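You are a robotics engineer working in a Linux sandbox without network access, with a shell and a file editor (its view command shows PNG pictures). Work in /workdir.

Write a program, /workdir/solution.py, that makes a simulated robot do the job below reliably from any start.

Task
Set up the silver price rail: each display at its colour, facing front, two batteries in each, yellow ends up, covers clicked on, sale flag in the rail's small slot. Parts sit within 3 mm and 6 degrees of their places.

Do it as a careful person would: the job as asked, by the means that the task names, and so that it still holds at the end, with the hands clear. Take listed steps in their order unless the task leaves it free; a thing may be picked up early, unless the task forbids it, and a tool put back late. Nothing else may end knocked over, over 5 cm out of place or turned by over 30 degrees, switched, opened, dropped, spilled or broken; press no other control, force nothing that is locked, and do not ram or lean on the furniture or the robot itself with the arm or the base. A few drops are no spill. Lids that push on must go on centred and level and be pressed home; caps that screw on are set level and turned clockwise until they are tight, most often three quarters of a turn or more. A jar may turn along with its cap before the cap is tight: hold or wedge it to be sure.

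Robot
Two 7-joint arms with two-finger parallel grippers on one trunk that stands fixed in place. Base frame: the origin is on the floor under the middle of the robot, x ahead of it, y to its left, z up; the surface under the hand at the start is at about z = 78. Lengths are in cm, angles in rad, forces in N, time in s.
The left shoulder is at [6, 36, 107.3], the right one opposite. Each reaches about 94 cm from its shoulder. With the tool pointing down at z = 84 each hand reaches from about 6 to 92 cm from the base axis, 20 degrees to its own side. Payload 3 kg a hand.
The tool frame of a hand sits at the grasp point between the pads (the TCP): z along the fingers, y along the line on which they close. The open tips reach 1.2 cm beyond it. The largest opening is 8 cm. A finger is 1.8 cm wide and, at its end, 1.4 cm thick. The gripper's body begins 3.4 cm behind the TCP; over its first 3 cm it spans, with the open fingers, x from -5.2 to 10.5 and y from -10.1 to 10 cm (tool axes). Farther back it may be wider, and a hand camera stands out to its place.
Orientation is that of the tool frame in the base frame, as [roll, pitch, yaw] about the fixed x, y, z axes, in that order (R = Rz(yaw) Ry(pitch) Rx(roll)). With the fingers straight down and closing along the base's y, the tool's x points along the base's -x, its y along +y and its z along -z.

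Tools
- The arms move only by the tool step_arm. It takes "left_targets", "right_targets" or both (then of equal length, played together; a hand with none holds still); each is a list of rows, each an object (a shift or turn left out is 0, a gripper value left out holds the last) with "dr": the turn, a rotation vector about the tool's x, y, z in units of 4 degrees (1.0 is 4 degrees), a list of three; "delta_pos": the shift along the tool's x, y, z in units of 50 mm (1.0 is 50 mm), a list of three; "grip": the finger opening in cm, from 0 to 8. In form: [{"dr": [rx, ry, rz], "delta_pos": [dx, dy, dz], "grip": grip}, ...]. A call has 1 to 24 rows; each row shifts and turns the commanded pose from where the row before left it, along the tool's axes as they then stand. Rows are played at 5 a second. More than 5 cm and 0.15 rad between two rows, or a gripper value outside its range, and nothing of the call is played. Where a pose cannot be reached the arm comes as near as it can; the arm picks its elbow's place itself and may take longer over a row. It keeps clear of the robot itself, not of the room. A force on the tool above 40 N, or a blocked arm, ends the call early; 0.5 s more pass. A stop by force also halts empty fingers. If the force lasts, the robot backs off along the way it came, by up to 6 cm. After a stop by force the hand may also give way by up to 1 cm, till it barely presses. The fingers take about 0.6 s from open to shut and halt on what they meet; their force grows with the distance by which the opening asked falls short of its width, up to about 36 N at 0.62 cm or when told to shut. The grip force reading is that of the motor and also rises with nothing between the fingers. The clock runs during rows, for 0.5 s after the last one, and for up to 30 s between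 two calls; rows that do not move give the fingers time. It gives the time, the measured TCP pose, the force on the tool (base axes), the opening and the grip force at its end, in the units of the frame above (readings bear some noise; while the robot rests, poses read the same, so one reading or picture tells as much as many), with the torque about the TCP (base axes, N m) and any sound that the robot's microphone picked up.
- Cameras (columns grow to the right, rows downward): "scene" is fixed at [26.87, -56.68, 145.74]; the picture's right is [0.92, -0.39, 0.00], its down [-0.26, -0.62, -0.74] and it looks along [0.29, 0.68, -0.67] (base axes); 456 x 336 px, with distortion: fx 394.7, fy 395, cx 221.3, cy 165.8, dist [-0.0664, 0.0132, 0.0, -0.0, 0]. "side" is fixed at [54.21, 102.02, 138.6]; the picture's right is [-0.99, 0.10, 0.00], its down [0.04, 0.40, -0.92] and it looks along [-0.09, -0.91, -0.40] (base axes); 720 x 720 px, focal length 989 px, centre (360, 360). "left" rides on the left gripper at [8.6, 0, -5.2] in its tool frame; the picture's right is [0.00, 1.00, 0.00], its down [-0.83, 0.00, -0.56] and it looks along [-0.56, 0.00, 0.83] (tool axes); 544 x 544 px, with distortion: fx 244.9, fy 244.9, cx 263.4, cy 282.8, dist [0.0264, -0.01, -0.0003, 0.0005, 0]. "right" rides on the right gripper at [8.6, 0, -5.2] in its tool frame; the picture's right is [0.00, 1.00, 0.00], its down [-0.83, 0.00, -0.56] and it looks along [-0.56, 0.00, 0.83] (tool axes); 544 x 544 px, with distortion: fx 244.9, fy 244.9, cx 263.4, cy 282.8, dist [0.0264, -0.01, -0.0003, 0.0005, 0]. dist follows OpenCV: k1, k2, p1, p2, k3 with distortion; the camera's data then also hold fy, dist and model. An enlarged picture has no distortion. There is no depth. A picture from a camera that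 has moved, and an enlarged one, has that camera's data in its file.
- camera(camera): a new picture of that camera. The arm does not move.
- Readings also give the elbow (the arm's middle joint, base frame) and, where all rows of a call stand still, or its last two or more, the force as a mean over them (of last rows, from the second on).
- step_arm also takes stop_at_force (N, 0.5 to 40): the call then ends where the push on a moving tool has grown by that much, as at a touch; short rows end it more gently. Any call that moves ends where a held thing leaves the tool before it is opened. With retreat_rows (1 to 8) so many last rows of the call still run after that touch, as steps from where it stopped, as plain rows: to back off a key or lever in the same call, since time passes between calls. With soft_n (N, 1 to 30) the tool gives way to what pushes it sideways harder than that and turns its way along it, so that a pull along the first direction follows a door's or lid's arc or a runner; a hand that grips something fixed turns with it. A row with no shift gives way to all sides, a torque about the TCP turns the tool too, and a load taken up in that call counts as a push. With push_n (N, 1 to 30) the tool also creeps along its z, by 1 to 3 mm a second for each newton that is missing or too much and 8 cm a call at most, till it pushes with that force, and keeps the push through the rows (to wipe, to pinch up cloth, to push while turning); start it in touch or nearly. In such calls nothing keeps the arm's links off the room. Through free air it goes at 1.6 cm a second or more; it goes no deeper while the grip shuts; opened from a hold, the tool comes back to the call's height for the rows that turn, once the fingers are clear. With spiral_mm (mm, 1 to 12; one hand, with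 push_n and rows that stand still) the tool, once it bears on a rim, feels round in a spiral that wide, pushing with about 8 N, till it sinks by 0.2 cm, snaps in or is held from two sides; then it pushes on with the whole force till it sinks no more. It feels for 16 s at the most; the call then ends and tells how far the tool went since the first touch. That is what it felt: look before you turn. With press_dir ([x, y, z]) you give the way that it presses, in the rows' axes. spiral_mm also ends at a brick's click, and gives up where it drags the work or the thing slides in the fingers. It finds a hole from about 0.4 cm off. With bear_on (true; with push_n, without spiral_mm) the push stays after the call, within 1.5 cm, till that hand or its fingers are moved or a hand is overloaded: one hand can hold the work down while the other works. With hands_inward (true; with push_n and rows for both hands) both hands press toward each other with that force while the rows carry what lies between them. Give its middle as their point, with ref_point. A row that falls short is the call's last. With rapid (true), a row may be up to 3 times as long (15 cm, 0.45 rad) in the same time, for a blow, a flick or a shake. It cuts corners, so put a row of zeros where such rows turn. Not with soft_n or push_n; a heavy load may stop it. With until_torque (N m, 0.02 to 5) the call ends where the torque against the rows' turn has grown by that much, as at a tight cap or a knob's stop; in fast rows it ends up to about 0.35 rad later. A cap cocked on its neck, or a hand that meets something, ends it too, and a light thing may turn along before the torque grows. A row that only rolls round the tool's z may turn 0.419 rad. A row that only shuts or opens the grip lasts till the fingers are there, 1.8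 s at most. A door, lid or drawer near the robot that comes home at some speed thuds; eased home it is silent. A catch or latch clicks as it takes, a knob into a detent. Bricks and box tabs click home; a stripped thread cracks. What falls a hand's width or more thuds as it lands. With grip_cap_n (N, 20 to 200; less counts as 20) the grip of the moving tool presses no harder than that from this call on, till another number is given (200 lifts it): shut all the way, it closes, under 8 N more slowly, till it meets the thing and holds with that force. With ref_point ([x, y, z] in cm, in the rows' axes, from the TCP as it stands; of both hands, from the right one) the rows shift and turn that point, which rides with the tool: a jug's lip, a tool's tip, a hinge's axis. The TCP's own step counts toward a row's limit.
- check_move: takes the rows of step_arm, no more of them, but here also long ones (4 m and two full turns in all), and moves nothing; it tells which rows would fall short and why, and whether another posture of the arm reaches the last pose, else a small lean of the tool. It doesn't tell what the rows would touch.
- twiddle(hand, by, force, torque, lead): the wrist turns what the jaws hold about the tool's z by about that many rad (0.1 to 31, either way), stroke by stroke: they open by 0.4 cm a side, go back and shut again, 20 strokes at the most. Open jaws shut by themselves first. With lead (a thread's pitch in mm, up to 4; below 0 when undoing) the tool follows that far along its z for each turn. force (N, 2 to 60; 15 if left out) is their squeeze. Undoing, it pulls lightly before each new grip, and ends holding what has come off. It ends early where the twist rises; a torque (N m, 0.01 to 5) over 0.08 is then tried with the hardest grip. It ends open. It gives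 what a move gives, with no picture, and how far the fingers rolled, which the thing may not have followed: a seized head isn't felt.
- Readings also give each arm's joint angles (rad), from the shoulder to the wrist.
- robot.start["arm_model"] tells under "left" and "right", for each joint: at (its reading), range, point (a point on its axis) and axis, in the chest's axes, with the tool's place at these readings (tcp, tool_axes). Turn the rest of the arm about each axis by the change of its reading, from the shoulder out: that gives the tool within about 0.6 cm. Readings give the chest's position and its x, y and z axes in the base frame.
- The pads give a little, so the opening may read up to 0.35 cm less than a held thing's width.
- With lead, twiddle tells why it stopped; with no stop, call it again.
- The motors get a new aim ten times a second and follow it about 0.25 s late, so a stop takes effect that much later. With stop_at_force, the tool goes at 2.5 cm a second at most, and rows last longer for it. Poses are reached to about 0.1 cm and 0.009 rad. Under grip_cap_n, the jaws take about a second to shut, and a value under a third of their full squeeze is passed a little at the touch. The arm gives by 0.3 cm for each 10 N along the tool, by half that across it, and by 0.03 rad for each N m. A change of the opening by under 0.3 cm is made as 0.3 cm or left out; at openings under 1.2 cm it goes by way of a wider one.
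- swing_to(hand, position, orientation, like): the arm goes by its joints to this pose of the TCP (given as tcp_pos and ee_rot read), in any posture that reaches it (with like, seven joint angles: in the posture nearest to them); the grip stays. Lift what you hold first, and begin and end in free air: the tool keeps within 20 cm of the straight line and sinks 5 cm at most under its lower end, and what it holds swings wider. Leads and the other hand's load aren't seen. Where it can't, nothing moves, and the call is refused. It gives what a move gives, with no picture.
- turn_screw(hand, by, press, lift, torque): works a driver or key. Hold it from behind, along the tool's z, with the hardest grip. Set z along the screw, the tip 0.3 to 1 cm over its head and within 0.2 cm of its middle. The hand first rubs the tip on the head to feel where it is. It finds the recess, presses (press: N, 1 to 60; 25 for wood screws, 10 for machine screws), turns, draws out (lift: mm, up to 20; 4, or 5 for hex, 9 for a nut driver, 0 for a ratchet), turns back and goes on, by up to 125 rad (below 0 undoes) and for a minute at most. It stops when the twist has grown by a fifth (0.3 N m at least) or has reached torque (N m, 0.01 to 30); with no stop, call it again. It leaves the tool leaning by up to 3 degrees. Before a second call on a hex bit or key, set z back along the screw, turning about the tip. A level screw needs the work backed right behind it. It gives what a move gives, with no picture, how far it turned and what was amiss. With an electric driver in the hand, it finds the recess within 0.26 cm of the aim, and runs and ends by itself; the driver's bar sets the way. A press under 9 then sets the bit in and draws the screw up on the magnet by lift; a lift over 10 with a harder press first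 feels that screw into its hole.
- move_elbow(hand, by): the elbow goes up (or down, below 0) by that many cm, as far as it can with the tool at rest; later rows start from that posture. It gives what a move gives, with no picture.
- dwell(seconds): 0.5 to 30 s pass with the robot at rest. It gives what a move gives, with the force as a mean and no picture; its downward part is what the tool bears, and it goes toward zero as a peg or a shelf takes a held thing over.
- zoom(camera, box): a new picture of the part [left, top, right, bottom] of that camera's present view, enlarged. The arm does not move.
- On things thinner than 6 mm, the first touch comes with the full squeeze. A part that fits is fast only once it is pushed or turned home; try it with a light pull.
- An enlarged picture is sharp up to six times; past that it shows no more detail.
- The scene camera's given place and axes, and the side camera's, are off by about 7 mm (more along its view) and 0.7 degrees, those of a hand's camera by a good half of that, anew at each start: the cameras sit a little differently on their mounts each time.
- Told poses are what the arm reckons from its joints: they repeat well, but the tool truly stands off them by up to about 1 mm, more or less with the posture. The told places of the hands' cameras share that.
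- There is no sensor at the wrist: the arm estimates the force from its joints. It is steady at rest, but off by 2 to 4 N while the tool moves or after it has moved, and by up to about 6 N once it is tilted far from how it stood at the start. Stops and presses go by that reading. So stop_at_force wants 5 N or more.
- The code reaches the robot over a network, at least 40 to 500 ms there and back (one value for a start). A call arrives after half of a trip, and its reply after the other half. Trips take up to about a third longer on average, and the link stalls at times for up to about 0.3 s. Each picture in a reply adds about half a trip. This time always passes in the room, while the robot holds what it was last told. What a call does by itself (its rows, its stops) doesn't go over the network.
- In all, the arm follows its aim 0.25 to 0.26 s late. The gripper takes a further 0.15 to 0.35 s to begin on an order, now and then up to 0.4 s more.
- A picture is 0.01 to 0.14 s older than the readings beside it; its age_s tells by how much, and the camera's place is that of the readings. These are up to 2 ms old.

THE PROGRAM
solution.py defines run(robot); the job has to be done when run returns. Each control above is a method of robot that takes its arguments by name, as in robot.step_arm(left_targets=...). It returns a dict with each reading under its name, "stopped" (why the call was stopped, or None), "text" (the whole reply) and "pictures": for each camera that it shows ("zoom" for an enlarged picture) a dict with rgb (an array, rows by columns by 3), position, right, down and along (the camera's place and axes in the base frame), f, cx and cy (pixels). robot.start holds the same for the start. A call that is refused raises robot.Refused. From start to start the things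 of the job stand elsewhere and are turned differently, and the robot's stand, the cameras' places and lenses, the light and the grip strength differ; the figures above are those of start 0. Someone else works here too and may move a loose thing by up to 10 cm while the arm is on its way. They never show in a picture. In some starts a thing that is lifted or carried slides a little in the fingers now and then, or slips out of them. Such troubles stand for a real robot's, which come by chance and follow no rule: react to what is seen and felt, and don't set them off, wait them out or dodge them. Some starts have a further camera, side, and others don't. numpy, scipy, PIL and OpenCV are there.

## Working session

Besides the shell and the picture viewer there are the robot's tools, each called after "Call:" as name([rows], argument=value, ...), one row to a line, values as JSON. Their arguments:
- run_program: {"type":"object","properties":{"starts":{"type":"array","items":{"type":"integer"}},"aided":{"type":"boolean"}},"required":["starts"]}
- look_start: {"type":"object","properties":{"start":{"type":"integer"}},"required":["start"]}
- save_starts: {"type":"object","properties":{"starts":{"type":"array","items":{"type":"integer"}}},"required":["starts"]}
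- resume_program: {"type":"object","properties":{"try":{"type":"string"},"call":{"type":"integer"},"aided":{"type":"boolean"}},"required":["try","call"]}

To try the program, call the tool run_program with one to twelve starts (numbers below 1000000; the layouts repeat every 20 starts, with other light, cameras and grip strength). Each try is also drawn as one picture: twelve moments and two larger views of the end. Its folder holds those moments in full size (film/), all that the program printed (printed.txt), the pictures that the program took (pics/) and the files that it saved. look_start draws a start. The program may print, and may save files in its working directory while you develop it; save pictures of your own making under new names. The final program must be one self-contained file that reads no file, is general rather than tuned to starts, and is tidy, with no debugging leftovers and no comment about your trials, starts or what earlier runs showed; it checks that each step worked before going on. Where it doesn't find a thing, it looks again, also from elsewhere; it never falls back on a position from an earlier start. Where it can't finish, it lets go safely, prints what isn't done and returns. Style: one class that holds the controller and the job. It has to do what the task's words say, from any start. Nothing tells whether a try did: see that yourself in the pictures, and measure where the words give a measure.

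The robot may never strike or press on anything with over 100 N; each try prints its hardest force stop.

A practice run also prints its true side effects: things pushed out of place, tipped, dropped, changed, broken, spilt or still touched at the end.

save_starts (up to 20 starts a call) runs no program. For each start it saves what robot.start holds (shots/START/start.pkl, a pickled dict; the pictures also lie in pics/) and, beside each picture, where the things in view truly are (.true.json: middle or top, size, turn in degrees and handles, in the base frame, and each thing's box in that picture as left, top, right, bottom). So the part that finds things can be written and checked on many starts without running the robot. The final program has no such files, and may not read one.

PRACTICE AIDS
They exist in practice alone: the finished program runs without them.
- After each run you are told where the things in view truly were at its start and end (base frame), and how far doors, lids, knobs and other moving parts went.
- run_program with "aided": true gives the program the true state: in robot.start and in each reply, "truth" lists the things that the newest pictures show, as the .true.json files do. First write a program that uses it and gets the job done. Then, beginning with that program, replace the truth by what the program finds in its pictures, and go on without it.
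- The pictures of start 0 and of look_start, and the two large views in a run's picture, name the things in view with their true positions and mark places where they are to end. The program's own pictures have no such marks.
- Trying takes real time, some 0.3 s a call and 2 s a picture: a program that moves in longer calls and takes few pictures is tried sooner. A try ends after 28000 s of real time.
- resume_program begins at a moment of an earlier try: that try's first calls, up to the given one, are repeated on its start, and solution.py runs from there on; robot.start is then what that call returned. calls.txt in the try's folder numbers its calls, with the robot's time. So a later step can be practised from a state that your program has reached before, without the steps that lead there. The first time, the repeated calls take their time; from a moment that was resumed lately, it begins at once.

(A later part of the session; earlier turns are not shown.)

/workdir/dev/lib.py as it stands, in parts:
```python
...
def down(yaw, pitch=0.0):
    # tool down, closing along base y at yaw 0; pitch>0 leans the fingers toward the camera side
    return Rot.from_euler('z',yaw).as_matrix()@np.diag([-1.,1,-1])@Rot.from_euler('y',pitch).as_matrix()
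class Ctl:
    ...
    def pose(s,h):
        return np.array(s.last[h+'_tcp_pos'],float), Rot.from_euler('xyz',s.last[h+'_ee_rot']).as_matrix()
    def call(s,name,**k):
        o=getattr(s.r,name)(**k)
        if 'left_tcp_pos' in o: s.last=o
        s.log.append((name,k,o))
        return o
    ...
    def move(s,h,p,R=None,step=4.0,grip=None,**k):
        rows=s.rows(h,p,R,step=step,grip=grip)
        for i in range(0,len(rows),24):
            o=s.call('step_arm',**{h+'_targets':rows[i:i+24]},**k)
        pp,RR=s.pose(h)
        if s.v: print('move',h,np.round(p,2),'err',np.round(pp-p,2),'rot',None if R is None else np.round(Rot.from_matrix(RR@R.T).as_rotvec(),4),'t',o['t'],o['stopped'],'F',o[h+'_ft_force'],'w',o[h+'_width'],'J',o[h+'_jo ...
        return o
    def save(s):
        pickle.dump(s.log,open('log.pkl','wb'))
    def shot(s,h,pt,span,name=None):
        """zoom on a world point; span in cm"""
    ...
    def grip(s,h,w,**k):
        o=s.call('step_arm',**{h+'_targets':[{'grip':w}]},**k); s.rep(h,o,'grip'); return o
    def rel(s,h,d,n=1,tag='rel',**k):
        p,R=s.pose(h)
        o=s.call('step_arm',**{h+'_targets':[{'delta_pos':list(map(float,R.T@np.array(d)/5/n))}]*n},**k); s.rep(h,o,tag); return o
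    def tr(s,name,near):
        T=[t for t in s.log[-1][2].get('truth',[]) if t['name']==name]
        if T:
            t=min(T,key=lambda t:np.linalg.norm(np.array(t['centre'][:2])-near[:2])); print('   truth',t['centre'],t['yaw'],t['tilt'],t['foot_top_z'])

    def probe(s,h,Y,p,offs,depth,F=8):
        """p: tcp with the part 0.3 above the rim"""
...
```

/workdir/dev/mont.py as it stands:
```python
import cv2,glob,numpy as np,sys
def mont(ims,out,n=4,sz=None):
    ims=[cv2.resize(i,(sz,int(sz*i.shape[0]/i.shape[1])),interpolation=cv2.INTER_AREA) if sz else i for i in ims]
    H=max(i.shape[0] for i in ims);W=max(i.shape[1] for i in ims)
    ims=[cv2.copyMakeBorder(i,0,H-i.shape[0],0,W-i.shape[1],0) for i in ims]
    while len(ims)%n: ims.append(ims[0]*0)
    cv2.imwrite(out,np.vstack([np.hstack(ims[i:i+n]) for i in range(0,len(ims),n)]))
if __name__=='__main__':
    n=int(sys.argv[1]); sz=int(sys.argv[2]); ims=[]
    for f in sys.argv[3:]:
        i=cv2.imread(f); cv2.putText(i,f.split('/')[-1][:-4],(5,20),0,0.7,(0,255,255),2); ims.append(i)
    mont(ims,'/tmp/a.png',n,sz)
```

View /tmp/a.png

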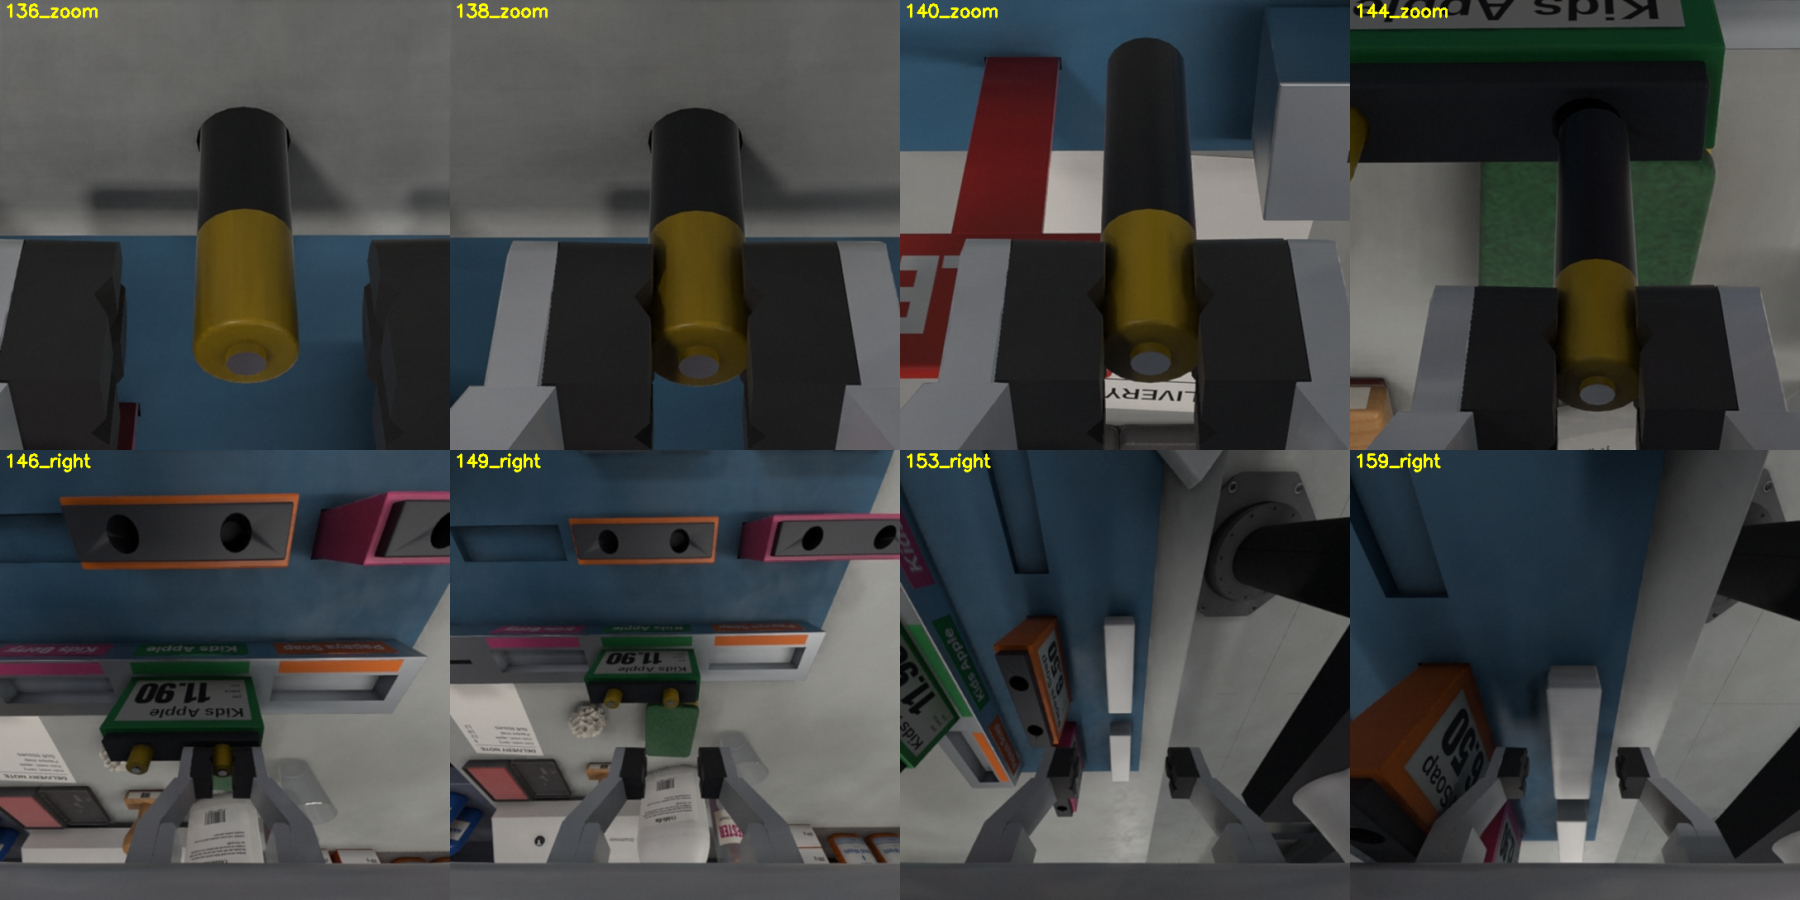

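```bash
cd /workdir; cat > dev/e1.py <<'E'
def run(robot):
    c=Ctl(robot)
    h='right'; Y=down(np.pi/2); Z=down(0); c.v=False
    c.move(h,[47.5,4.1,93],Y)
    for a,b in((4.1,13.5),(15.5,-6.5)):
        c.move(h,[53.5,a,93],Y,grip=4.5)
        c.move(h,[53.5,a,85.0],Y)
        c.grip(h,0); p,_=c.pose(h); d=p-[53.5,a,85]; d[2]=0
        c.move(h,[53.5,a,91],Y)
        c.move(h,[56,b,91],Y)
        c.move(h,[62.5,b,91],Y)
        for k,e in enumerate([(0,0),(.07,0),(-.07,0),(0,.07),(0,-.07)]):
            c.move(h,np.array([62.5+e[0],b+e[1],89.2])+d,Y)
            c.rel(h,[0,0,-2.3],6,stop_at_force=8); print(k,c.pose(h)[0])
            if c.pose(h)[0][2]<87.8: break
        c.grip(h,4.5); c.rel(h,[0,0,6],3)
    c.move(h,[47.5,4.1,93],Y)
    c.move(h,[47.5,4.1,80.85],Y)
    c.v=True
    c.grip(h,0)
    c.call('camera',camera=h)
    c.move(h,[47.5,4.1,93],Y)
    c.call('camera',camera=h)
    c.move(h,[50,4.1,108],down(np.pi/2,-0.9))
    c.move('left',[52,24,104],down(-np.pi/2,0.6))
    c.call('camera',camera='left'); c.shot('left',c.pose(h)[0],12)
    c.move('left',[45,45,112],Z)
    c.move(h,[50,4.1,98],Y)
    c.move(h,[62.5,3.5,93],Y)
    c.move(h,[62.5,3.5,90.6],Y)
    c.call('camera',camera=h); c.tr('battery cover',[62.5,3.5])
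    c.save()
    c.rel(h,[0,0,-2.5],6,stop_at_force=6)
    c.call('camera',camera=h); c.tr('battery cover',[62.5,3.5])
    o=c.rel(h,[0,0,-1.5],8,stop_at_force=30); print(o['text'])
    c.call('camera',camera=h); c.tr('battery cover',[62.5,3.5])
    c.save()
E
cat dev/lib.py dev/e1.py > solution.py
```

```text
(no output)
```

Call:
resume_program(try="009_start0", call=129, aided=true)

```text
start 0: the program ran to its end; ended at 231 s after 48 calls; force stops 0; side effects: wj hood0 is still touched; picture: runs/010_start0/film.png
truly, at the start (base frame, cm): price display middle [53.5, 4.1, 82.0], turned -90.0 degrees; battery middle [53.0, -16.0, 81.9], turned -90.0 degrees; battery middle [53.0, -20.5, 81.9], turned -90.0 degrees; price display middle [53.5, -7.3, 82.0], turned -90.0 degrees; battery middle [53.0, -25.0, 81.9], turned -90.0 degrees; battery middle [48.0, -16.0, 81.9], turned -90.0 degrees; price display middle [53.5, 15.5, 82.0], turned -90.0 degrees; battery middle [48.0, -20.5, 81.9], turned -90.0 degrees; battery middle [48.0, -25.0, 81.9], turned -90.0 degrees; sale flag middle [61.8, -23.5, 83.6], turned -90.0 degrees; battery cover middle [47.5, 4.1, 80.4], turned -90.0 degrees; battery cover middle [46.1, -10.5, 80.4], turned 142.0 degrees; battery cover middle [47.5, 15.5, 80.4], turned -90.0 degrees; delivery note middle [74.4, -20.0, 78.0], turned -95.0 degrees; parts board middle [55.2, -3.5, 79.6], turned -90.0 degrees; crumpled paper middle [73.1, -5.6, 79.6]
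truly, at the end (base frame, cm): price display middle [62.0, 10.9, 85.6], turned -147.0 degrees; battery middle [62.9, 1.5, 86.7], turned -91.0 degrees; battery middle [62.9, 5.5, 86.7], turned -91.0 degrees; price display middle [62.7, 3.5, 84.4], turned -90.0 degrees; battery middle [53.0, -25.0, 81.9], turned -90.0 degrees; battery middle [48.0, -16.0, 81.9], turned -90.0 degrees; price display middle [56.2, 16.1, 81.4], turned -77.0 degrees; battery middle [48.0, -20.5, 81.9], turned -90.0 degrees; battery middle [48.0, -25.0, 81.9], turned -90.0 degrees; sale flag middle [61.6, -23.5, 83.6], turned -90.0 degrees; battery cover middle [62.7, 3.5, 88.8], turned -90.0 degrees; battery cover middle [46.1, -10.5, 80.4], turned 142.0 degrees; battery cover middle [47.5, 15.5, 80.4], turned -90.0 degrees; price rail middle [62.5, 1.0, 80.9], turned -90.0 degrees; sponge middle [74.0, 5.5, 79.6]; parts board middle [55.3, -3.5, 79.6], turned -90.0 degrees
truly, parts that move: right bench drawer slides from 0 (shut) to 380 (open) mm: 0 at the start, 0 to 0 on the way, 0 at the end
 1.2, 1.5] T [0.08, 0.16, -0.02] w 2.14 36.4 t 208.8  {}
move right [47.5  4.1 93. ] err [ 0.01 -0.04 -0.04] rot [0.002  0.0006 0.0058] t 210.8 None F [-0.6, 0.7, -1.0] w 2.14 J [0.297, 0.3, 0.483, 2.107, -0.195, 0.775, -0.674] []
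move right [ 50.    4.1 108. ] err [ 0.06 -0.02  0.  ] rot [0.001  0.0035 0.0022] t 213.4 None F [0.3, 4.1, 0.0] w 2.14 J [-0.066, -0.012, 0.681, 2.218, 1.232, 0.756, -1.838] []
move left [ 52  24 104] err [-0.06 -0.02 -0.02] rot [ 0.      0.0046 -0.0006] t 216.5 None F [0.2, 0.0, 1.9] w 8.0 J [0.278, -0.031, 0.173, 2.201, -0.546, 1.306, -0.885] []
move left [ 45  45 112] err [ 0.07  0.02 -0.03] rot [-0.0016 -0.007   0.0006] t 220.5 None F [-1.2, 1.0, -0.3] w 8.0 J [-0.059, -0.496, -0.148, 2.438, -0.072, 1.19, -0.164] []
move right [50.   4.1 98. ] err [-0.01 -0.07  0.05] rot [ 0.002  -0.0086 -0.0052] t 222.6 None F [0.8, 0.3, -0.3] w 2.14 J [0.208, 0.274, 0.559, 2.005, -0.188, 0.902, -0.698] []
move right [62.5  3.5 93. ] err [-0.02  0.09 -0.06] rot [-0.      0.0036  0.0038] t 224.3 None F [-0.5, 0.0, 0.3] w 2.14 J [0.241, 0.63, 0.45, 1.602, -0.311, 0.984, -0.785] []
move right [62.5  3.5 90.6] err [-0.05  0.08  0.07] rot [-0.      0.0016  0.0038] t 225.3 None F [-0.7, 1.3, -0.4] w 2.14 J [0.246, 0.66, 0.438, 1.616, -0.325, 0.941, -0.777] []
   truth [62.4, 3.5, 90.0] -90.0 0 [89.0, 91.0]
   rel [62.54, 3.55, 89.34] [3.138, 0.0, -1.567] F [-0.6, 1.0, 1.2] T [0.08, -0.1, -0.03] w 2.14 35.9 t 227.5 stopped in row 5 (right hand): the force on the tool changed {}
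   truth [62.5, 3.5, 88.8] -90.0 0 [87.8, 89.8]
   rel [62.67, 3.53, 89.31] [-3.135, 0.0, -1.566] F [-5.5, -3.0, 26.9] T [-0.24, -0.13, 0.04] w 2.14 36.0 t 230.3  {}
t: 230.3
left_tcp_pos: [44.96, 45.0, 112.03]
left_ee_rot: [3.14, 0.007, 3.138]
left_ft_force: [-0.1, 2.2, -0.9]
left_wrist_torque: [-0.21, -0.1, 0.08]
left_width: 8.0
left_grasp_force: 0.1
left_joint angles: [-0.059, -0.497, -0.147, 2.438, -0.075, 1.19, -0.164]
left_elbow: [-2.01, 36.69, 139.0]
right_tcp_pos: [62.67, 3.53, 89.31]
right_ee_rot: [-3.135, 0.0, -1.566]
right_ft_force: [-5.5, -3.0, 26.9]
right_wrist_torque: [-0.24, -0.13, 0.04]
right_width: 2.14
right_grasp_force: 36.0
right_joint angles: [0.255, 0.682, 0.426, 1.616, -0.34, 0.913, -0.77]
right_elbow: [30.11, -26.19, 127.1]
right joints allow a turn about the tool's z of: [3.491, -3.142]
chest position: [-0.05, -0.02, 107.31]
chest axes: [[1.0, 0.0, 0.0007], [0.0, 1.0, 0.0001], [-0.0007, -0.0001, 1.0]]
   truth [62.7, 3.5, 88.8] -90.0 0 [87.8, 89.8]
```

```bash
cd /workdir; d=$(ls -d runs/010*); head -12 $d/printed.txt | cut -c1-250; tail -12 $d/calls.txt; python3 dev/mont.py 4 450 $(ls $d/pics/*.png | grep -v 000_)
```

```text
0 [62.37 14.31 90.11]
1 [62.37 14.12 90.12]
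2 [62.36 14.09 90.12]
3 [62.4  14.07 90.12]
4 [62.4  13.91 90.14]
0 [62.5  -6.37 86.94]
   grip [47.52, 4.09, 80.95] [3.142, 0.0, -1.574] F [0.0, 1.2, 1.5] T [0.08, 0.16, -0.02] w 2.14 36.4 t 208.8  {}
move right [47.5  4.1 93. ] err [ 0.01 -0.04 -0.04] rot [0.002  0.0006 0.0058] t 210.8 None F [-0.6, 0.7, -1.0] w 2.14 J [0.297, 0.3, 0.483, 2.107, -0.195, 0.775, -0.674] []
move right [ 50.    4.1 108. ] err [ 0.06 -0.02  0.  ] rot [0.001  0.0035 0.0022] t 213.4 None F [0.3, 4.1, 0.0] w 2.14 J [-0.066, -0.012, 0.681, 2.218, 1.232, 0.756, -1.838] []
move left [ 52  24 104] err [-0.06 -0.02 -0.02] rot [ 0.      0.0046 -0.0006] t 216.5 None F [0.2, 0.0, 1.9] w 8.0 J [0.278, -0.031, 0.173, 2.201, -0.546, 1.306, -0.885] []
move left [ 45  45 112] err [ 0.07  0.02 -0.03] rot [-0.0016 -0.007   0.0006] t 220.5 None F [-1.2, 1.0, -0.3] w 8.0 J [-0.059, -0.496, -0.148, 2.438, -0.072, 1.19, -0.164] []
move right [50.   4.1 98. ] err [-0.01 -0.07  0.05] rot [ 0.002  -0.0086 -0.0052] t 222.6 None F [0.8, 0.3, -0.3] w 2.14 J [0.208, 0.274, 0.559, 2.005, -0.188, 0.902, -0.698] []
166 216.5 s step_arm
167 216.8 s camera
168 217.2 s zoom
169 220.5 s step_arm
170 222.6 s step_arm
171 224.3 s step_arm
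172 225.3 s step_arm
173 225.5 s camera
174 227.5 s step_arm
175 227.8 s camera
176 230.3 s step_arm
177 230.6 s camera
```

View /tmp/a.png

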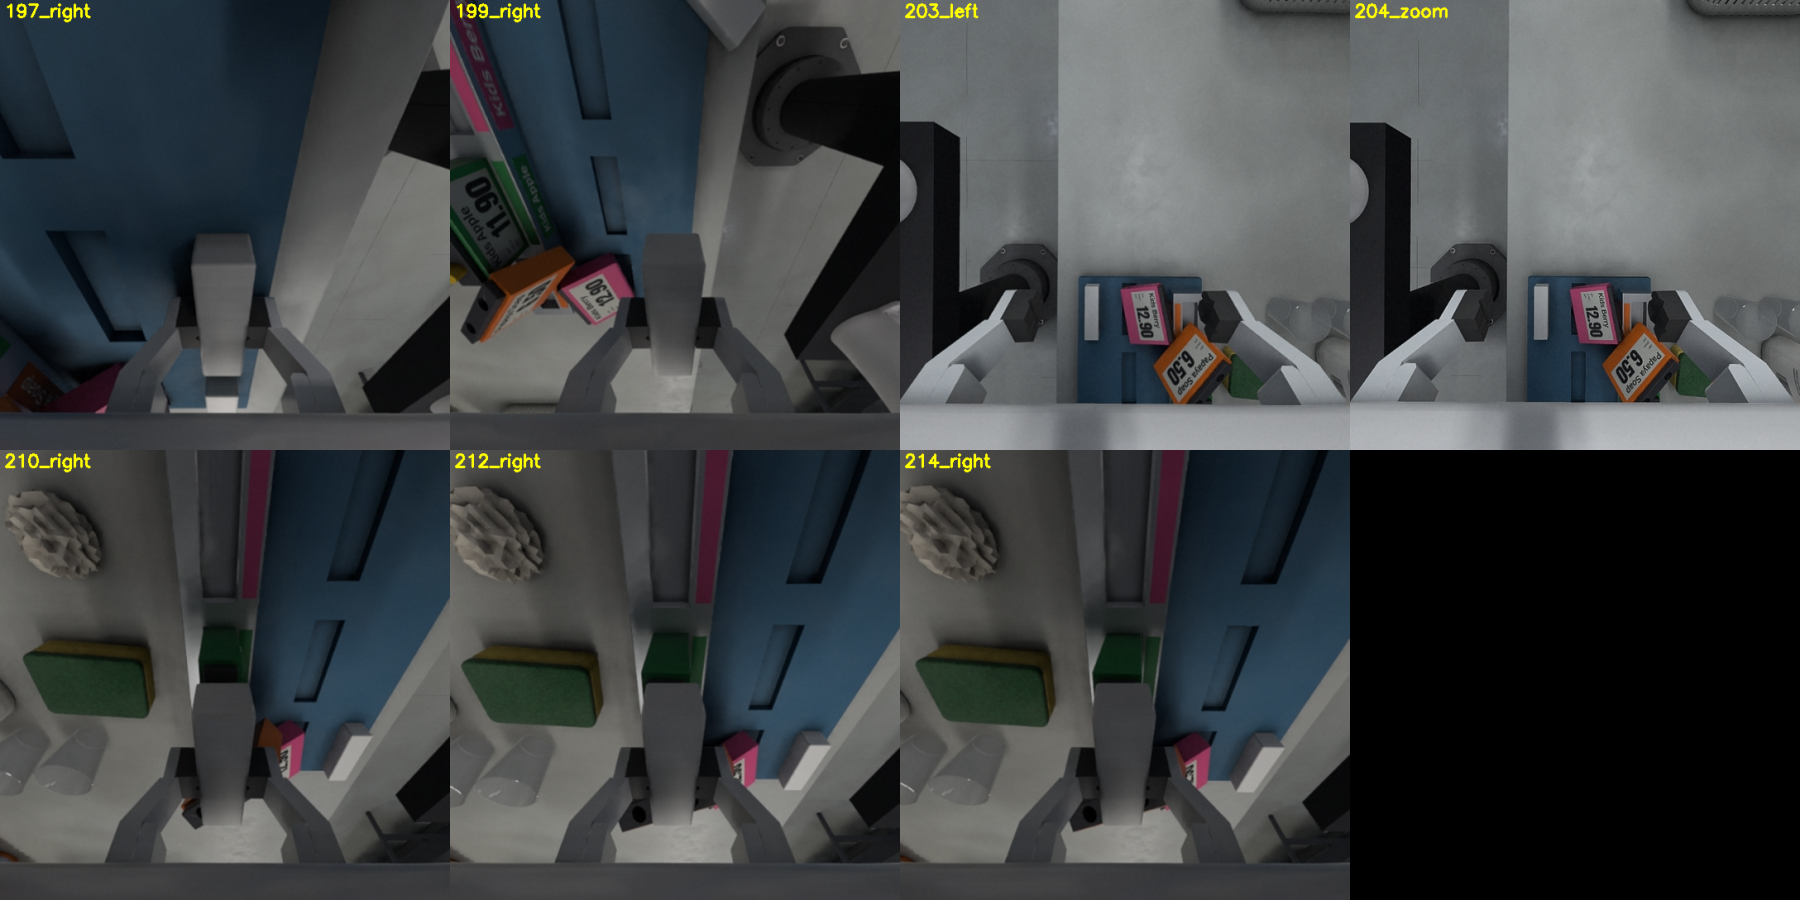

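```bash
cd /workdir; cat > dev/e1.py <<'E'
def run(robot):
    c=Ctl(robot)
    h='right'; Y=down(np.pi/2); Z=down(0); c.v=False
    c.move(h,[47.5,4.1,96],Y)
    for a,b in((15.5,-6.5),(4.1,13.5)):
        c.move(h,[53.5,a,96],Y,grip=4.5)
        c.move(h,[53.5,a,85.4 if a<5 else 84.6],Y)
        c.grip(h,0); p,_=c.pose(h); d=p-[53.5,a,85]
        c.move(h,[53.5,a,96.5],Y)
        c.move(h,[62.5,b,96.5],Y)
        for k,e in enumerate([(0,0),(.07,0),(-.07,0),(0,.07),(0,-.07)]):
            c.move(h,np.array([62.5+e[0],b+e[1],89.2])+d,Y)
            c.rel(h,[0,0,-2.3],6,stop_at_force=8); print(k,c.pose(h)[0])
            if c.pose(h)[0][2]<87.8+d[2]: break
        c.grip(h,4.5); c.rel(h,[0,0,6],3)
    c.move(h,[47.5,4.1,95],Y)
    c.move(h,[47.5,4.1,80.85],Y)
    c.grip(h,0)
    c.move(h,[47.5,4.1,95],Y)
    c.move('left',[30,50,112],Z)
    c.move(h,[52,4.1,102],down(np.pi/2,-1.2))
    c.move(h,[52,4.1,102],down(np.pi/2,-1.9))
    def sshot(pt,w):
        s=dict(position=np.array([54.21, 102.02, 138.6]),A=np.array([[-0.9949, 0.1013, 0.0],[0.0408, 0.4009, -0.9152],[-0.0927, -0.9105, -0.403]]))
        q=s['A']@(pt-s['position']); u,v=360+989*q[:2]/q[2]
        c.call('zoom',camera='side',box=[int(u-w/2),int(v-w/2),int(u+w/2),int(v+w/2)])
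    sshot(c.pose(h)[0],120)
    c.move(h,[52,4.1,102],down(np.pi/2,-1.5))
    sshot(c.pose(h)[0],120)
    c.move(h,[50,4.1,98],Y)
    c.move(h,[62.5,3.5,93],Y)
    c.move(h,[62.5,3.5,90.6],Y)
    c.call('camera',camera=h); c.tr('battery cover',[62.5,3.5])
    c.save()
E
cat dev/lib.py dev/e1.py > solution.py
```

```text
(no output)
```

Call:
resume_program(try="009_start0", call=129, aided=true)

```text
start 0: the program ran to its end; ended at 218 s after 33 calls; force stops 0; side effects: wj hood0 is still touched; picture: runs/011_start0/film.png
truly, at the start (base frame, cm): price display middle [53.5, 4.1, 82.0], turned -90.0 degrees; battery middle [53.0, -16.0, 81.9], turned -90.0 degrees; battery middle [53.0, -20.5, 81.9], turned -90.0 degrees; price display middle [53.5, -7.3, 82.0], turned -90.0 degrees; battery middle [53.0, -25.0, 81.9], turned -90.0 degrees; battery middle [48.0, -16.0, 81.9], turned -90.0 degrees; price display middle [53.5, 15.5, 82.0], turned -90.0 degrees; battery middle [48.0, -20.5, 81.9], turned -90.0 degrees; battery middle [48.0, -25.0, 81.9], turned -90.0 degrees; sale flag middle [61.8, -23.5, 83.6], turned -90.0 degrees; battery cover middle [47.5, 4.1, 80.4], turned -90.0 degrees; battery cover middle [46.1, -10.5, 80.4], turned 142.0 degrees; battery cover middle [47.5, 15.5, 80.4], turned -90.0 degrees; delivery note middle [74.4, -20.0, 78.0], turned -95.0 degrees; parts board middle [55.2, -3.5, 79.6], turned -90.0 degrees; crumpled paper middle [73.1, -5.6, 79.6]
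truly, at the end (base frame, cm): price display middle [62.5, 13.5, 84.4], turned -90.0 degrees; battery middle [62.4, 1.5, 86.6], turned -90.0 degrees; battery middle [62.4, 5.6, 86.6], turned -90.0 degrees; price display middle [62.5, 3.5, 84.4], turned -90.0 degrees; battery middle [53.0, -25.0, 81.9], turned -90.0 degrees; battery middle [48.0, -16.0, 81.9], turned -90.0 degrees; price display middle [62.5, -6.5, 84.4], turned -90.0 degrees; battery middle [48.0, -20.5, 81.9], turned -90.0 degrees; battery middle [48.0, -25.0, 81.9], turned -90.0 degrees; sale flag middle [61.6, -23.5, 83.6], turned -90.0 degrees; battery cover middle [62.4, 3.6, 90.2], turned -90.0 degrees; battery cover middle [46.1, -10.5, 80.4], turned 142.0 degrees; battery cover middle [47.5, 15.5, 80.4], turned -90.0 degrees; price rail middle [62.5, 1.0, 80.9], turned -90.0 degrees; sponge middle [74.0, 5.5, 79.6]; parts board middle [55.2, -3.5, 79.6], turned -90.0 degrees
truly, parts that move: right bench drawer slides from 0 (shut) to 380 (open) mm: 0 at the start, 0 to 0 on the way, 0 at the end
0 [62.5  -6.56 86.98]
0 [62.51 13.5  87.84]
   truth [62.4, 3.6, 90.2] -90.0 0 [89.2, 91.2]
```

```bash
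cd /workdir; d=$(ls -d runs/011*); tail -3 $d/calls.txt; python3 dev/mont.py 3 600 $(ls $d/pics/*.png | grep -v 000_)
```

```text
160 216.2 s step_arm
161 217.2 s step_arm
162 217.5 s camera
```

View /tmp/a.png

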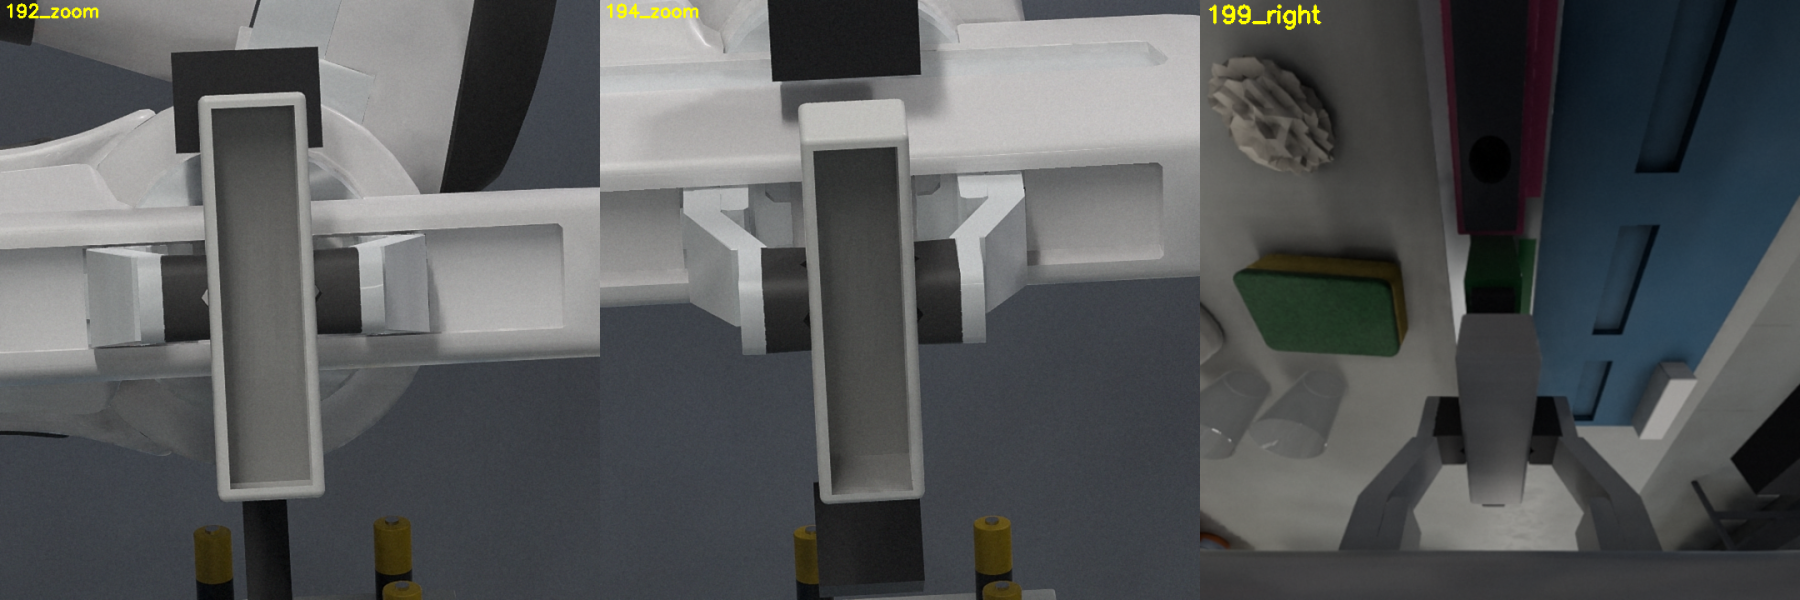

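```bash
cd /workdir; cat > dev/e1.py <<'E'
def run(robot):
    c=Ctl(robot)
    h='right'; Y=down(np.pi/2); Z=down(0); c.v=False
    offs=[(0,0),(.07,0),(.14,0),(.22,0),(-.07,0),(-.14,0),(-.22,0),(0,.07),(0,.14),(0,-.07),(0,-.14),(0,-.22)]
    c.probe(h,Y,[62.5,3.5,89.62],offs,0.7,F=6)
    c.save()
E
cat dev/lib.py dev/e1.py > solution.py; cat > dev/last.sh <<'E'
#!/bin/bash
ls -d /workdir/runs/* | tail -${1:-1}
E
chmod +x dev/last.sh
```

```text
(no output)
```

Call:
resume_program(try="011_start0", call=161, aided=true)

```text
start 0: the program ran to its end; ended at 262 s after 36 calls; force stops 0; side effects: wj hood0 is still touched; picture: runs/012_start0/film.png
truly, at the start (base frame, cm): price display middle [53.5, 4.1, 82.0], turned -90.0 degrees; battery middle [53.0, -16.0, 81.9], turned -90.0 degrees; battery middle [53.0, -20.5, 81.9], turned -90.0 degrees; price display middle [53.5, -7.3, 82.0], turned -90.0 degrees; battery middle [53.0, -25.0, 81.9], turned -90.0 degrees; battery middle [48.0, -16.0, 81.9], turned -90.0 degrees; price display middle [53.5, 15.5, 82.0], turned -90.0 degrees; battery middle [48.0, -20.5, 81.9], turned -90.0 degrees; battery middle [48.0, -25.0, 81.9], turned -90.0 degrees; sale flag middle [61.8, -23.5, 83.6], turned -90.0 degrees; battery cover middle [47.5, 4.1, 80.4], turned -90.0 degrees; battery cover middle [46.1, -10.5, 80.4], turned 142.0 degrees; battery cover middle [47.5, 15.5, 80.4], turned -90.0 degrees; delivery note middle [74.4, -20.0, 78.0], turned -95.0 degrees; parts board middle [55.2, -3.5, 79.6], turned -90.0 degrees; crumpled paper middle [73.1, -5.6, 79.6]
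truly, at the end (base frame, cm): price display middle [62.5, 13.5, 84.4], turned -90.0 degrees; battery middle [62.5, 1.5, 86.6], turned -90.0 degrees; battery middle [62.5, 5.5, 86.6], turned -91.0 degrees; price display middle [62.5, 3.5, 84.4], turned -90.0 degrees; battery middle [53.0, -25.0, 81.9], turned -90.0 degrees; battery middle [48.0, -16.0, 81.9], turned -90.0 degrees; price display middle [62.5, -6.5, 84.4], turned -90.0 degrees; battery middle [48.0, -20.5, 81.9], turned -90.0 degrees; battery middle [48.0, -25.0, 81.9], turned -90.0 degrees; sale flag middle [61.6, -23.5, 83.6], turned -90.0 degrees; battery cover middle [62.4, 3.3, 89.2], turned -90.0 degrees; battery cover middle [46.1, -10.5, 80.4], turned 142.0 degrees; battery cover middle [47.5, 15.5, 80.4], turned -90.0 degrees; price rail middle [62.5, 1.0, 80.9], turned -90.0 degrees; sponge middle [74.0, 5.5, 79.6]; parts board middle [55.2, -3.5, 79.6], turned -90.0 degrees
truly, parts that move: right bench drawer slides from 0 (shut) to 380 (open) mm: 0 at the start, 0 to 0 on the way, 0 at the end
  probe (0, 0) at [ 0.08 -0.05] end [ 0.08 -0.03] sunk 0.54 F [-0.8, 0.7, 1.9] T [0.0, -0.14, 0.04] True 2.2
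  probe (0.07, 0) at [ 0.09 -0.02] end [0.09 0.  ] sunk 0.56 F [1.1, -1.1, 1.0] T [0.2, 0.2, 0.09] True 2.2
  probe (0.14, 0) at [ 0.07 -0.02] end [0.09 0.01] sunk 0.54 F [-0.4, 0.7, 1.5] T [0.16, -0.05, -0.06] True 2.2
  probe (0.22, 0) at [0.23 0.06] end [0.25 0.05] sunk 0.10 F [-0.9, 1.6, 1.6] T [-0.1, -0.15, 0.02] True 2.2
  probe (-0.07, 0) at [-0.07  0.01] end [-0.04  0.02] sunk 0.55 F [0.4, 0.8, 2.5] T [-0.1, -0.03, -0.03] True 2.2
  probe (-0.14, 0) at [-0.18 -0.07] end [-0.12 -0.01] sunk 0.07 F [-1.2, -0.3, 0.3] T [0.17, -0.3, 0.09] True 2.2
  probe (-0.22, 0) at [-0.25  0.01] end [-0.19  0.01] sunk 0.08 F [0.6, 1.7, 0.3] T [-0.08, 0.16, 0.03] True 2.2
  probe (0, 0.07) at [-0.06  0.14] end [0.05 0.05] sunk 0.55 F [-0.5, 0.1, 3.6] T [0.0, 0.12, 0.14] False 2.2
  probe (0, 0.14) at [0.   0.14] end [0.03 0.04] sunk 0.29 F [0.6, 0.4, 1.1] T [-0.01, 0.21, -0.16] True 2.2
  probe (0, -0.07) at [-0.06 -0.04] end [-0.02 -0.02] sunk 0.56 F [0.8, 1.0, 3.6] T [-0.08, 0.01, 0.06] False 2.2
  probe (0, -0.14) at [ 0.04 -0.16] end [ 0.09 -0.11] sunk 0.57 F [-0.2, 0.3, 1.9] T [0.21, 0.1, 0.19] True 2.2
  probe (0, -0.22) at [ 0.01 -0.22] end [ 0.01 -0.16] sunk 0.21 F [-0.4, 2.5, -1.3] T [-0.12, 0.1, 0.02] True 2.2
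```

```bash
cd /workdir; cat > dev/e1.py <<'E'
def run(robot):
    c=Ctl(robot)
    h='right'; Y=down(np.pi/2); Z=down(0); c.v=False
    c.move(h,[62.52,3.5,89.62],Y); c.v=True
    c.rel(h,[0,0,-1.5],6,stop_at_force=6)
    c.call('camera',camera=h); c.tr('battery cover',[62.5,3.5])
    for i in range(9):
        o=c.rel(h,[0,0,-.12],1)
        if 'sound' in o['text']: print(o['text'])
        if o[h+'_ft_force'][2]>30: break
    c.call('camera',camera=h); c.tr('battery cover',[62.5,3.5]);c.tr('price display',[62.5,3.5])
    c.rel(h,[0,0,.7],1)
    c.grip(h,4.5)
    c.rel(h,[0,0,6],3)
    c.call('camera',camera=h); c.tr('battery cover',[62.5,3.5]);c.tr('price display',[62.5,3.5])
    c.v=False
    c.move(h,[61.7,-23.5,95],Y,grip=2.5)
    c.move(h,[61.7,-23.5,87.5],Y)
    c.call('camera',camera=h); c.tr('sale flag',[61.7,-23.5])
    c.v=True
    c.grip(h,0)
    c.call('camera',camera=h); c.tr('sale flag',[61.7,-23.5])
    c.move(h,[61.7,-23.5,93],Y)
    c.call('camera',camera=h); c.tr('sale flag',[61.7,-23.5])
    c.move(h,[62.5,-14,93],Y)
    offs=[(0,0),(.07,0),(.14,0),(.22,0),(-.07,0),(-.14,0),(-.22,0),(0,.07),(0,.14),(0,-.07),(0,-.14),(0,-.22)]
    c.probe(h,Y,[62.5,-14,92.0],offs,0.7,F=6)
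    c.move(h,[62.5,-14,92],Y)
    c.shot(h,[62.5,-14,85],10); c.tr('sale flag',[61.7,-23.5])
    c.rel(h,[0,0,-3.5],6,stop_at_force=8)
    c.grip(h,2.5); c.rel(h,[0,0,6],3)
    c.call('camera',camera=h); c.tr('sale flag',[61.7,-23.5])
    c.save()
E
cat dev/lib.py dev/e1.py > solution.py
```

```text
(no output)
```

Call:
resume_program(try="011_start0", call=161, aided=true)

```text
start 0: the program ran to its end; ended at 294 s after 67 calls; force stops 0; side effects: none; picture: runs/013_start0/film.png
truly, at the start (base frame, cm): price display middle [53.5, 4.1, 82.0], turned -90.0 degrees; battery middle [53.0, -16.0, 81.9], turned -90.0 degrees; battery middle [53.0, -20.5, 81.9], turned -90.0 degrees; price display middle [53.5, -7.3, 82.0], turned -90.0 degrees; battery middle [53.0, -25.0, 81.9], turned -90.0 degrees; battery middle [48.0, -16.0, 81.9], turned -90.0 degrees; price display middle [53.5, 15.5, 82.0], turned -90.0 degrees; battery middle [48.0, -20.5, 81.9], turned -90.0 degrees; battery middle [48.0, -25.0, 81.9], turned -90.0 degrees; sale flag middle [61.8, -23.5, 83.6], turned -90.0 degrees; battery cover middle [47.5, 4.1, 80.4], turned -90.0 degrees; battery cover middle [46.1, -10.5, 80.4], turned 142.0 degrees; battery cover middle [47.5, 15.5, 80.4], turned -90.0 degrees; delivery note middle [74.4, -20.0, 78.0], turned -95.0 degrees; parts board middle [55.2, -3.5, 79.6], turned -90.0 degrees; crumpled paper middle [73.1, -5.6, 79.6]
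truly, at the end (base frame, cm): price display middle [62.5, 13.5, 84.4], turned -90.0 degrees; battery middle [62.5, 1.5, 86.6], turned -90.0 degrees; battery middle [62.5, 5.6, 86.6], turned -91.0 degrees; price display middle [62.5, 3.5, 84.4], turned -90.0 degrees; battery middle [53.0, -25.0, 81.9], turned -90.0 degrees; battery middle [48.0, -16.0, 81.9], turned -90.0 degrees; price display middle [62.5, -6.5, 84.4], turned -90.0 degrees; battery middle [48.0, -20.5, 81.9], turned -90.0 degrees; battery middle [48.0, -25.0, 81.9], turned -90.0 degrees; sale flag middle [62.5, -14.0, 85.8], turned -90.0 degrees; battery cover middle [62.6, 3.5, 88.3], turned -90.0 degrees; battery cover middle [46.1, -10.5, 80.4], turned 142.0 degrees; battery cover middle [47.5, 15.5, 80.4], turned -90.0 degrees; parts board middle [55.2, -3.5, 79.6], turned -90.0 degrees; price rail middle [62.5, 1.0, 80.9], turned -90.0 degrees; crumpled paper middle [73.1, -5.6, 79.6]
35.9 t 239.9  {}
   truth [61.8, -23.5, 83.8] -90.0 2 [78.4, 89.2]
move right [ 61.7 -23.5  93. ] err [-0.02 -0.02 -0.11] rot [-0.005   0.0106 -0.0022] t 241.5 None F [-0.1, 1.1, -0.3] w 0.4 J [-0.133, 0.274, 0.363, 2.121, -0.141, 0.778, -1.25] []
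   truth [61.6, -23.4, 89.2] -90.0 1 [83.8, 94.6]
move right [ 62.5 -14.   93. ] err [-0.01  0.05  0.03] rot [ 0.009   0.0016 -0.0002] t 243.6 None F [0.1, -0.3, 0.2] w 0.4 J [-0.005, 0.37, 0.396, 1.99, -0.18, 0.817, -1.08] []
  probe (0, 0) at [ 0.06 -0.06] end [ 0.02 -0.06] sunk 0.66 F [-0.4, 0.8, 1.8] T [0.02, 0.14, 0.13] False 0.4
  probe (0.07, 0) at [0.06 0.02] end [ 0.05 -0.05] sunk 0.34 F [-0.1, 0.0, 1.6] T [0.1, 0.15, -0.02] True 0.4
  probe (0.14, 0) at [0.2  0.05] end [0.19 0.02] sunk 0.19 F [0.5, -1.3, 1.6] T [0.2, 0.12, 0.11] True 0.4
  probe (0.22, 0) at [0.18 0.02] end [ 0.21 -0.01] sunk 0.17 F [0.6, -0.7, 2.3] T [0.25, 0.23, 0.2] True 0.4
  probe (-0.07, 0) at [-0.12 -0.01] end [-0.06 -0.03] sunk 0.75 F [-0.6, 1.8, 2.0] T [-0.07, 0.03, 0.07] False 0.4
  probe (-0.14, 0) at [-0.19  0.03] end [-0.14  0.05] sunk 0.18 F [0.1, 2.4, 0.9] T [-0.01, 0.15, 0.19] True 0.4
  probe (-0.22, 0) at [-0.18 -0.07] end [-0.2  0. ] sunk 0.18 F [-0.3, 1.7, 0.8] T [-0.08, -0.08, 0.24] True 0.4
  probe (0, 0.07) at [0.06 0.09] end [0.05 0.06] sunk 0.20 F [-1.3, -0.5, -0.2] T [0.19, 0.01, 0.11] True 0.4
  probe (0, 0.14) at [-0.02  0.12] end [-0.02  0.1 ] sunk 0.73 F [-1.4, -2.2, 1.4] T [0.0, 0.0, 0.2] False 0.4
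  probe (0, -0.07) at [-0.03 -0.1 ] end [ 0.   -0.04] sunk 0.71 F [-0.7, 1.3, 4.4] T [-0.08, 0.07, 0.01] False 0.4
  probe (0, -0.14) at [-0.04 -0.12] end [ 0.03 -0.13] sunk 0.21 F [1.0, 0.6, 0.6] T [0.09, 0.1, 0.11] True 0.4
  probe (0, -0.22) at [-0.03 -0.25] end [ 0.   -0.18] sunk 0.20 F [0.6, 1.4, 1.6] T [-0.04, 0.09, 0.18] True 0.4
move right [ 62.5 -14.   92. ] err [-0.01  0.06  0.02] rot [ 0.002   0.0004 -0.0012] t 288.2 None F [1.4, 1.1, -0.2] w 0.4 J [0.005, 0.386, 0.386, 1.993, -0.195, 0.799, -1.066] []
   truth [62.5, -14.0, 88.3] -90.0 0 [82.9, 93.8]
   rel [62.55, -14.0, 89.49] [3.14, 0.002, -1.572] F [1.3, 2.4, 1.6] T [-0.18, 0.12, 0.16] w 0.4 36.3 t 290.9 stopped in row 6 (right hand): the force on the tool changed {}
   grip [62.54, -14.0, 89.49] [3.14, 0.002, -1.572] F [1.5, 2.4, 1.2] T [-0.19, 0.15, 0.16] w 2.5 0.0 t 292.1  {}
   rel [62.46, -13.98, 95.47] [-3.136, -0.002, -1.566] F [-0.9, -0.7, 0.1] T [0.21, -0.28, -0.07] w 2.5 0.0 t 293.5  {}
   truth [62.5, -14.0, 85.8] -90.0 0 [80.4, 91.2]
```

```bash
cd /workdir; d=$(dev/last.sh); grep -v '^left\|^right\|^chest' $d/printed.txt | head -24 | cut -c1-250;  python3 dev/mont.py 4 450 $(ls $d/pics/*.png | grep -v 000_)
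```

```text
   rel [62.58, 3.48, 88.77] [3.142, -0.002, -1.574] F [-1.1, 0.6, 0.5] T [-0.07, -0.15, -0.02] w 2.2 36.0 t 220.2 stopped in row 6 (right hand): the force on the tool changed {}
   truth [62.6, 3.5, 88.3] -90.0 0 [87.3, 89.3]
   rel [62.58, 3.48, 88.76] [-3.142, 0.0, -1.573] F [-1.5, 0.3, 2.4] T [-0.05, -0.16, -0.01] w 2.2 36.2 t 221.6  {}
   rel [62.58, 3.49, 88.76] [-3.142, 0.0, -1.573] F [-1.9, 0.0, 4.6] T [-0.05, -0.14, 0.0] w 2.2 36.3 t 222.6  {}
   rel [62.59, 3.5, 88.75] [-3.142, 0.0, -1.573] F [-2.8, -0.9, 7.9] T [-0.09, -0.09, 0.01] w 2.2 36.3 t 223.6  {}
   rel [62.6, 3.51, 88.74] [-3.142, 0.0, -1.573] F [-3.4, -1.4, 9.7] T [-0.09, -0.07, 0.02] w 2.2 36.1 t 224.5  {}
   rel [62.58, 3.51, 88.74] [-3.14, 0.0, -1.573] F [-2.7, 0.1, 11.1] T [-0.1, -0.09, 0.01] w 2.2 36.0 t 225.5  {}
   rel [62.59, 3.51, 88.74] [-3.14, 0.0, -1.573] F [-3.0, -0.1, 12.8] T [-0.11, -0.09, 0.02] w 2.2 35.9 t 226.6  {}
   rel [62.59, 3.52, 88.73] [-3.14, 0.0, -1.573] F [-3.7, -0.6, 15.0] T [-0.1, -0.05, 0.04] w 2.2 36.6 t 227.6  {}
   rel [62.6, 3.53, 88.73] [-3.14, 0.0, -1.571] F [-4.1, -1.0, 16.6] T [-0.13, -0.04, 0.04] w 2.2 35.9 t 228.6  {}
   rel [62.64, 3.55, 88.73] [-3.14, 0.0, -1.571] F [-4.6, -1.5, 18.3] T [-0.13, -0.03, 0.04] w 2.2 36.0 t 229.6  {}
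   truth [62.6, 3.6, 88.3] -90.0 0 [87.3, 89.3]
   truth [62.6, 3.5, 84.4] -90.0 0 [81.0, 87.8]
   rel [62.61, 3.54, 88.76] [-3.14, 0.0, -1.573] F [-1.8, 1.0, 7.3] T [-0.04, -0.16, 0.02] w 2.2 36.2 t 231.0  {}
   grip [62.61, 3.53, 88.77] [3.141, -0.002, -1.574] F [-0.7, 1.2, -0.4] T [-0.11, -0.13, 0.01] w 4.5 0.1 t 232.8  {}
   rel [62.6, 3.49, 94.27] [3.141, -0.002, -1.574] F [0.1, 0.9, 0.2] T [-0.07, 0.0, -0.2] w 4.5 0.1 t 234.3  {}
   truth [62.6, 3.5, 88.3] -90.0 0 [87.3, 89.3]
   truth [62.5, 3.5, 84.4] -90.0 0 [81.0, 87.8]
   truth [61.6, -23.5, 83.6] -90.0 4 [78.2, 89.0]
   grip [61.7, -23.56, 87.57] [-3.135, -0.005, -1.571] F [1.8, -0.1, 3.2] T [0.07, -0.25, 0.07] w 0.4 35.9 t 239.9  {}
   truth [61.8, -23.5, 83.8] -90.0 2 [78.4, 89.2]
move right [ 61.7 -23.5  93. ] err [-0.02 -0.02 -0.11] rot [-0.005   0.0106 -0.0022] t 241.5 None F [-0.1, 1.1, -0.3] w 0.4 J [-0.133, 0.274, 0.363, 2.121, -0.141, 0.778, -1.25] []
   truth [61.6, -23.4, 89.2] -90.0 1 [83.8, 94.6]
move right [ 62.5 -14.   93. ] err [-0.01  0.05  0.03] rot [ 0.009   0.0016 -0.0002] t 243.6 None F [0.1, -0.3, 0.2] w 0.4 J [-0.005, 0.37, 0.396, 1.99, -0.18, 0.817, -1.08] []
```

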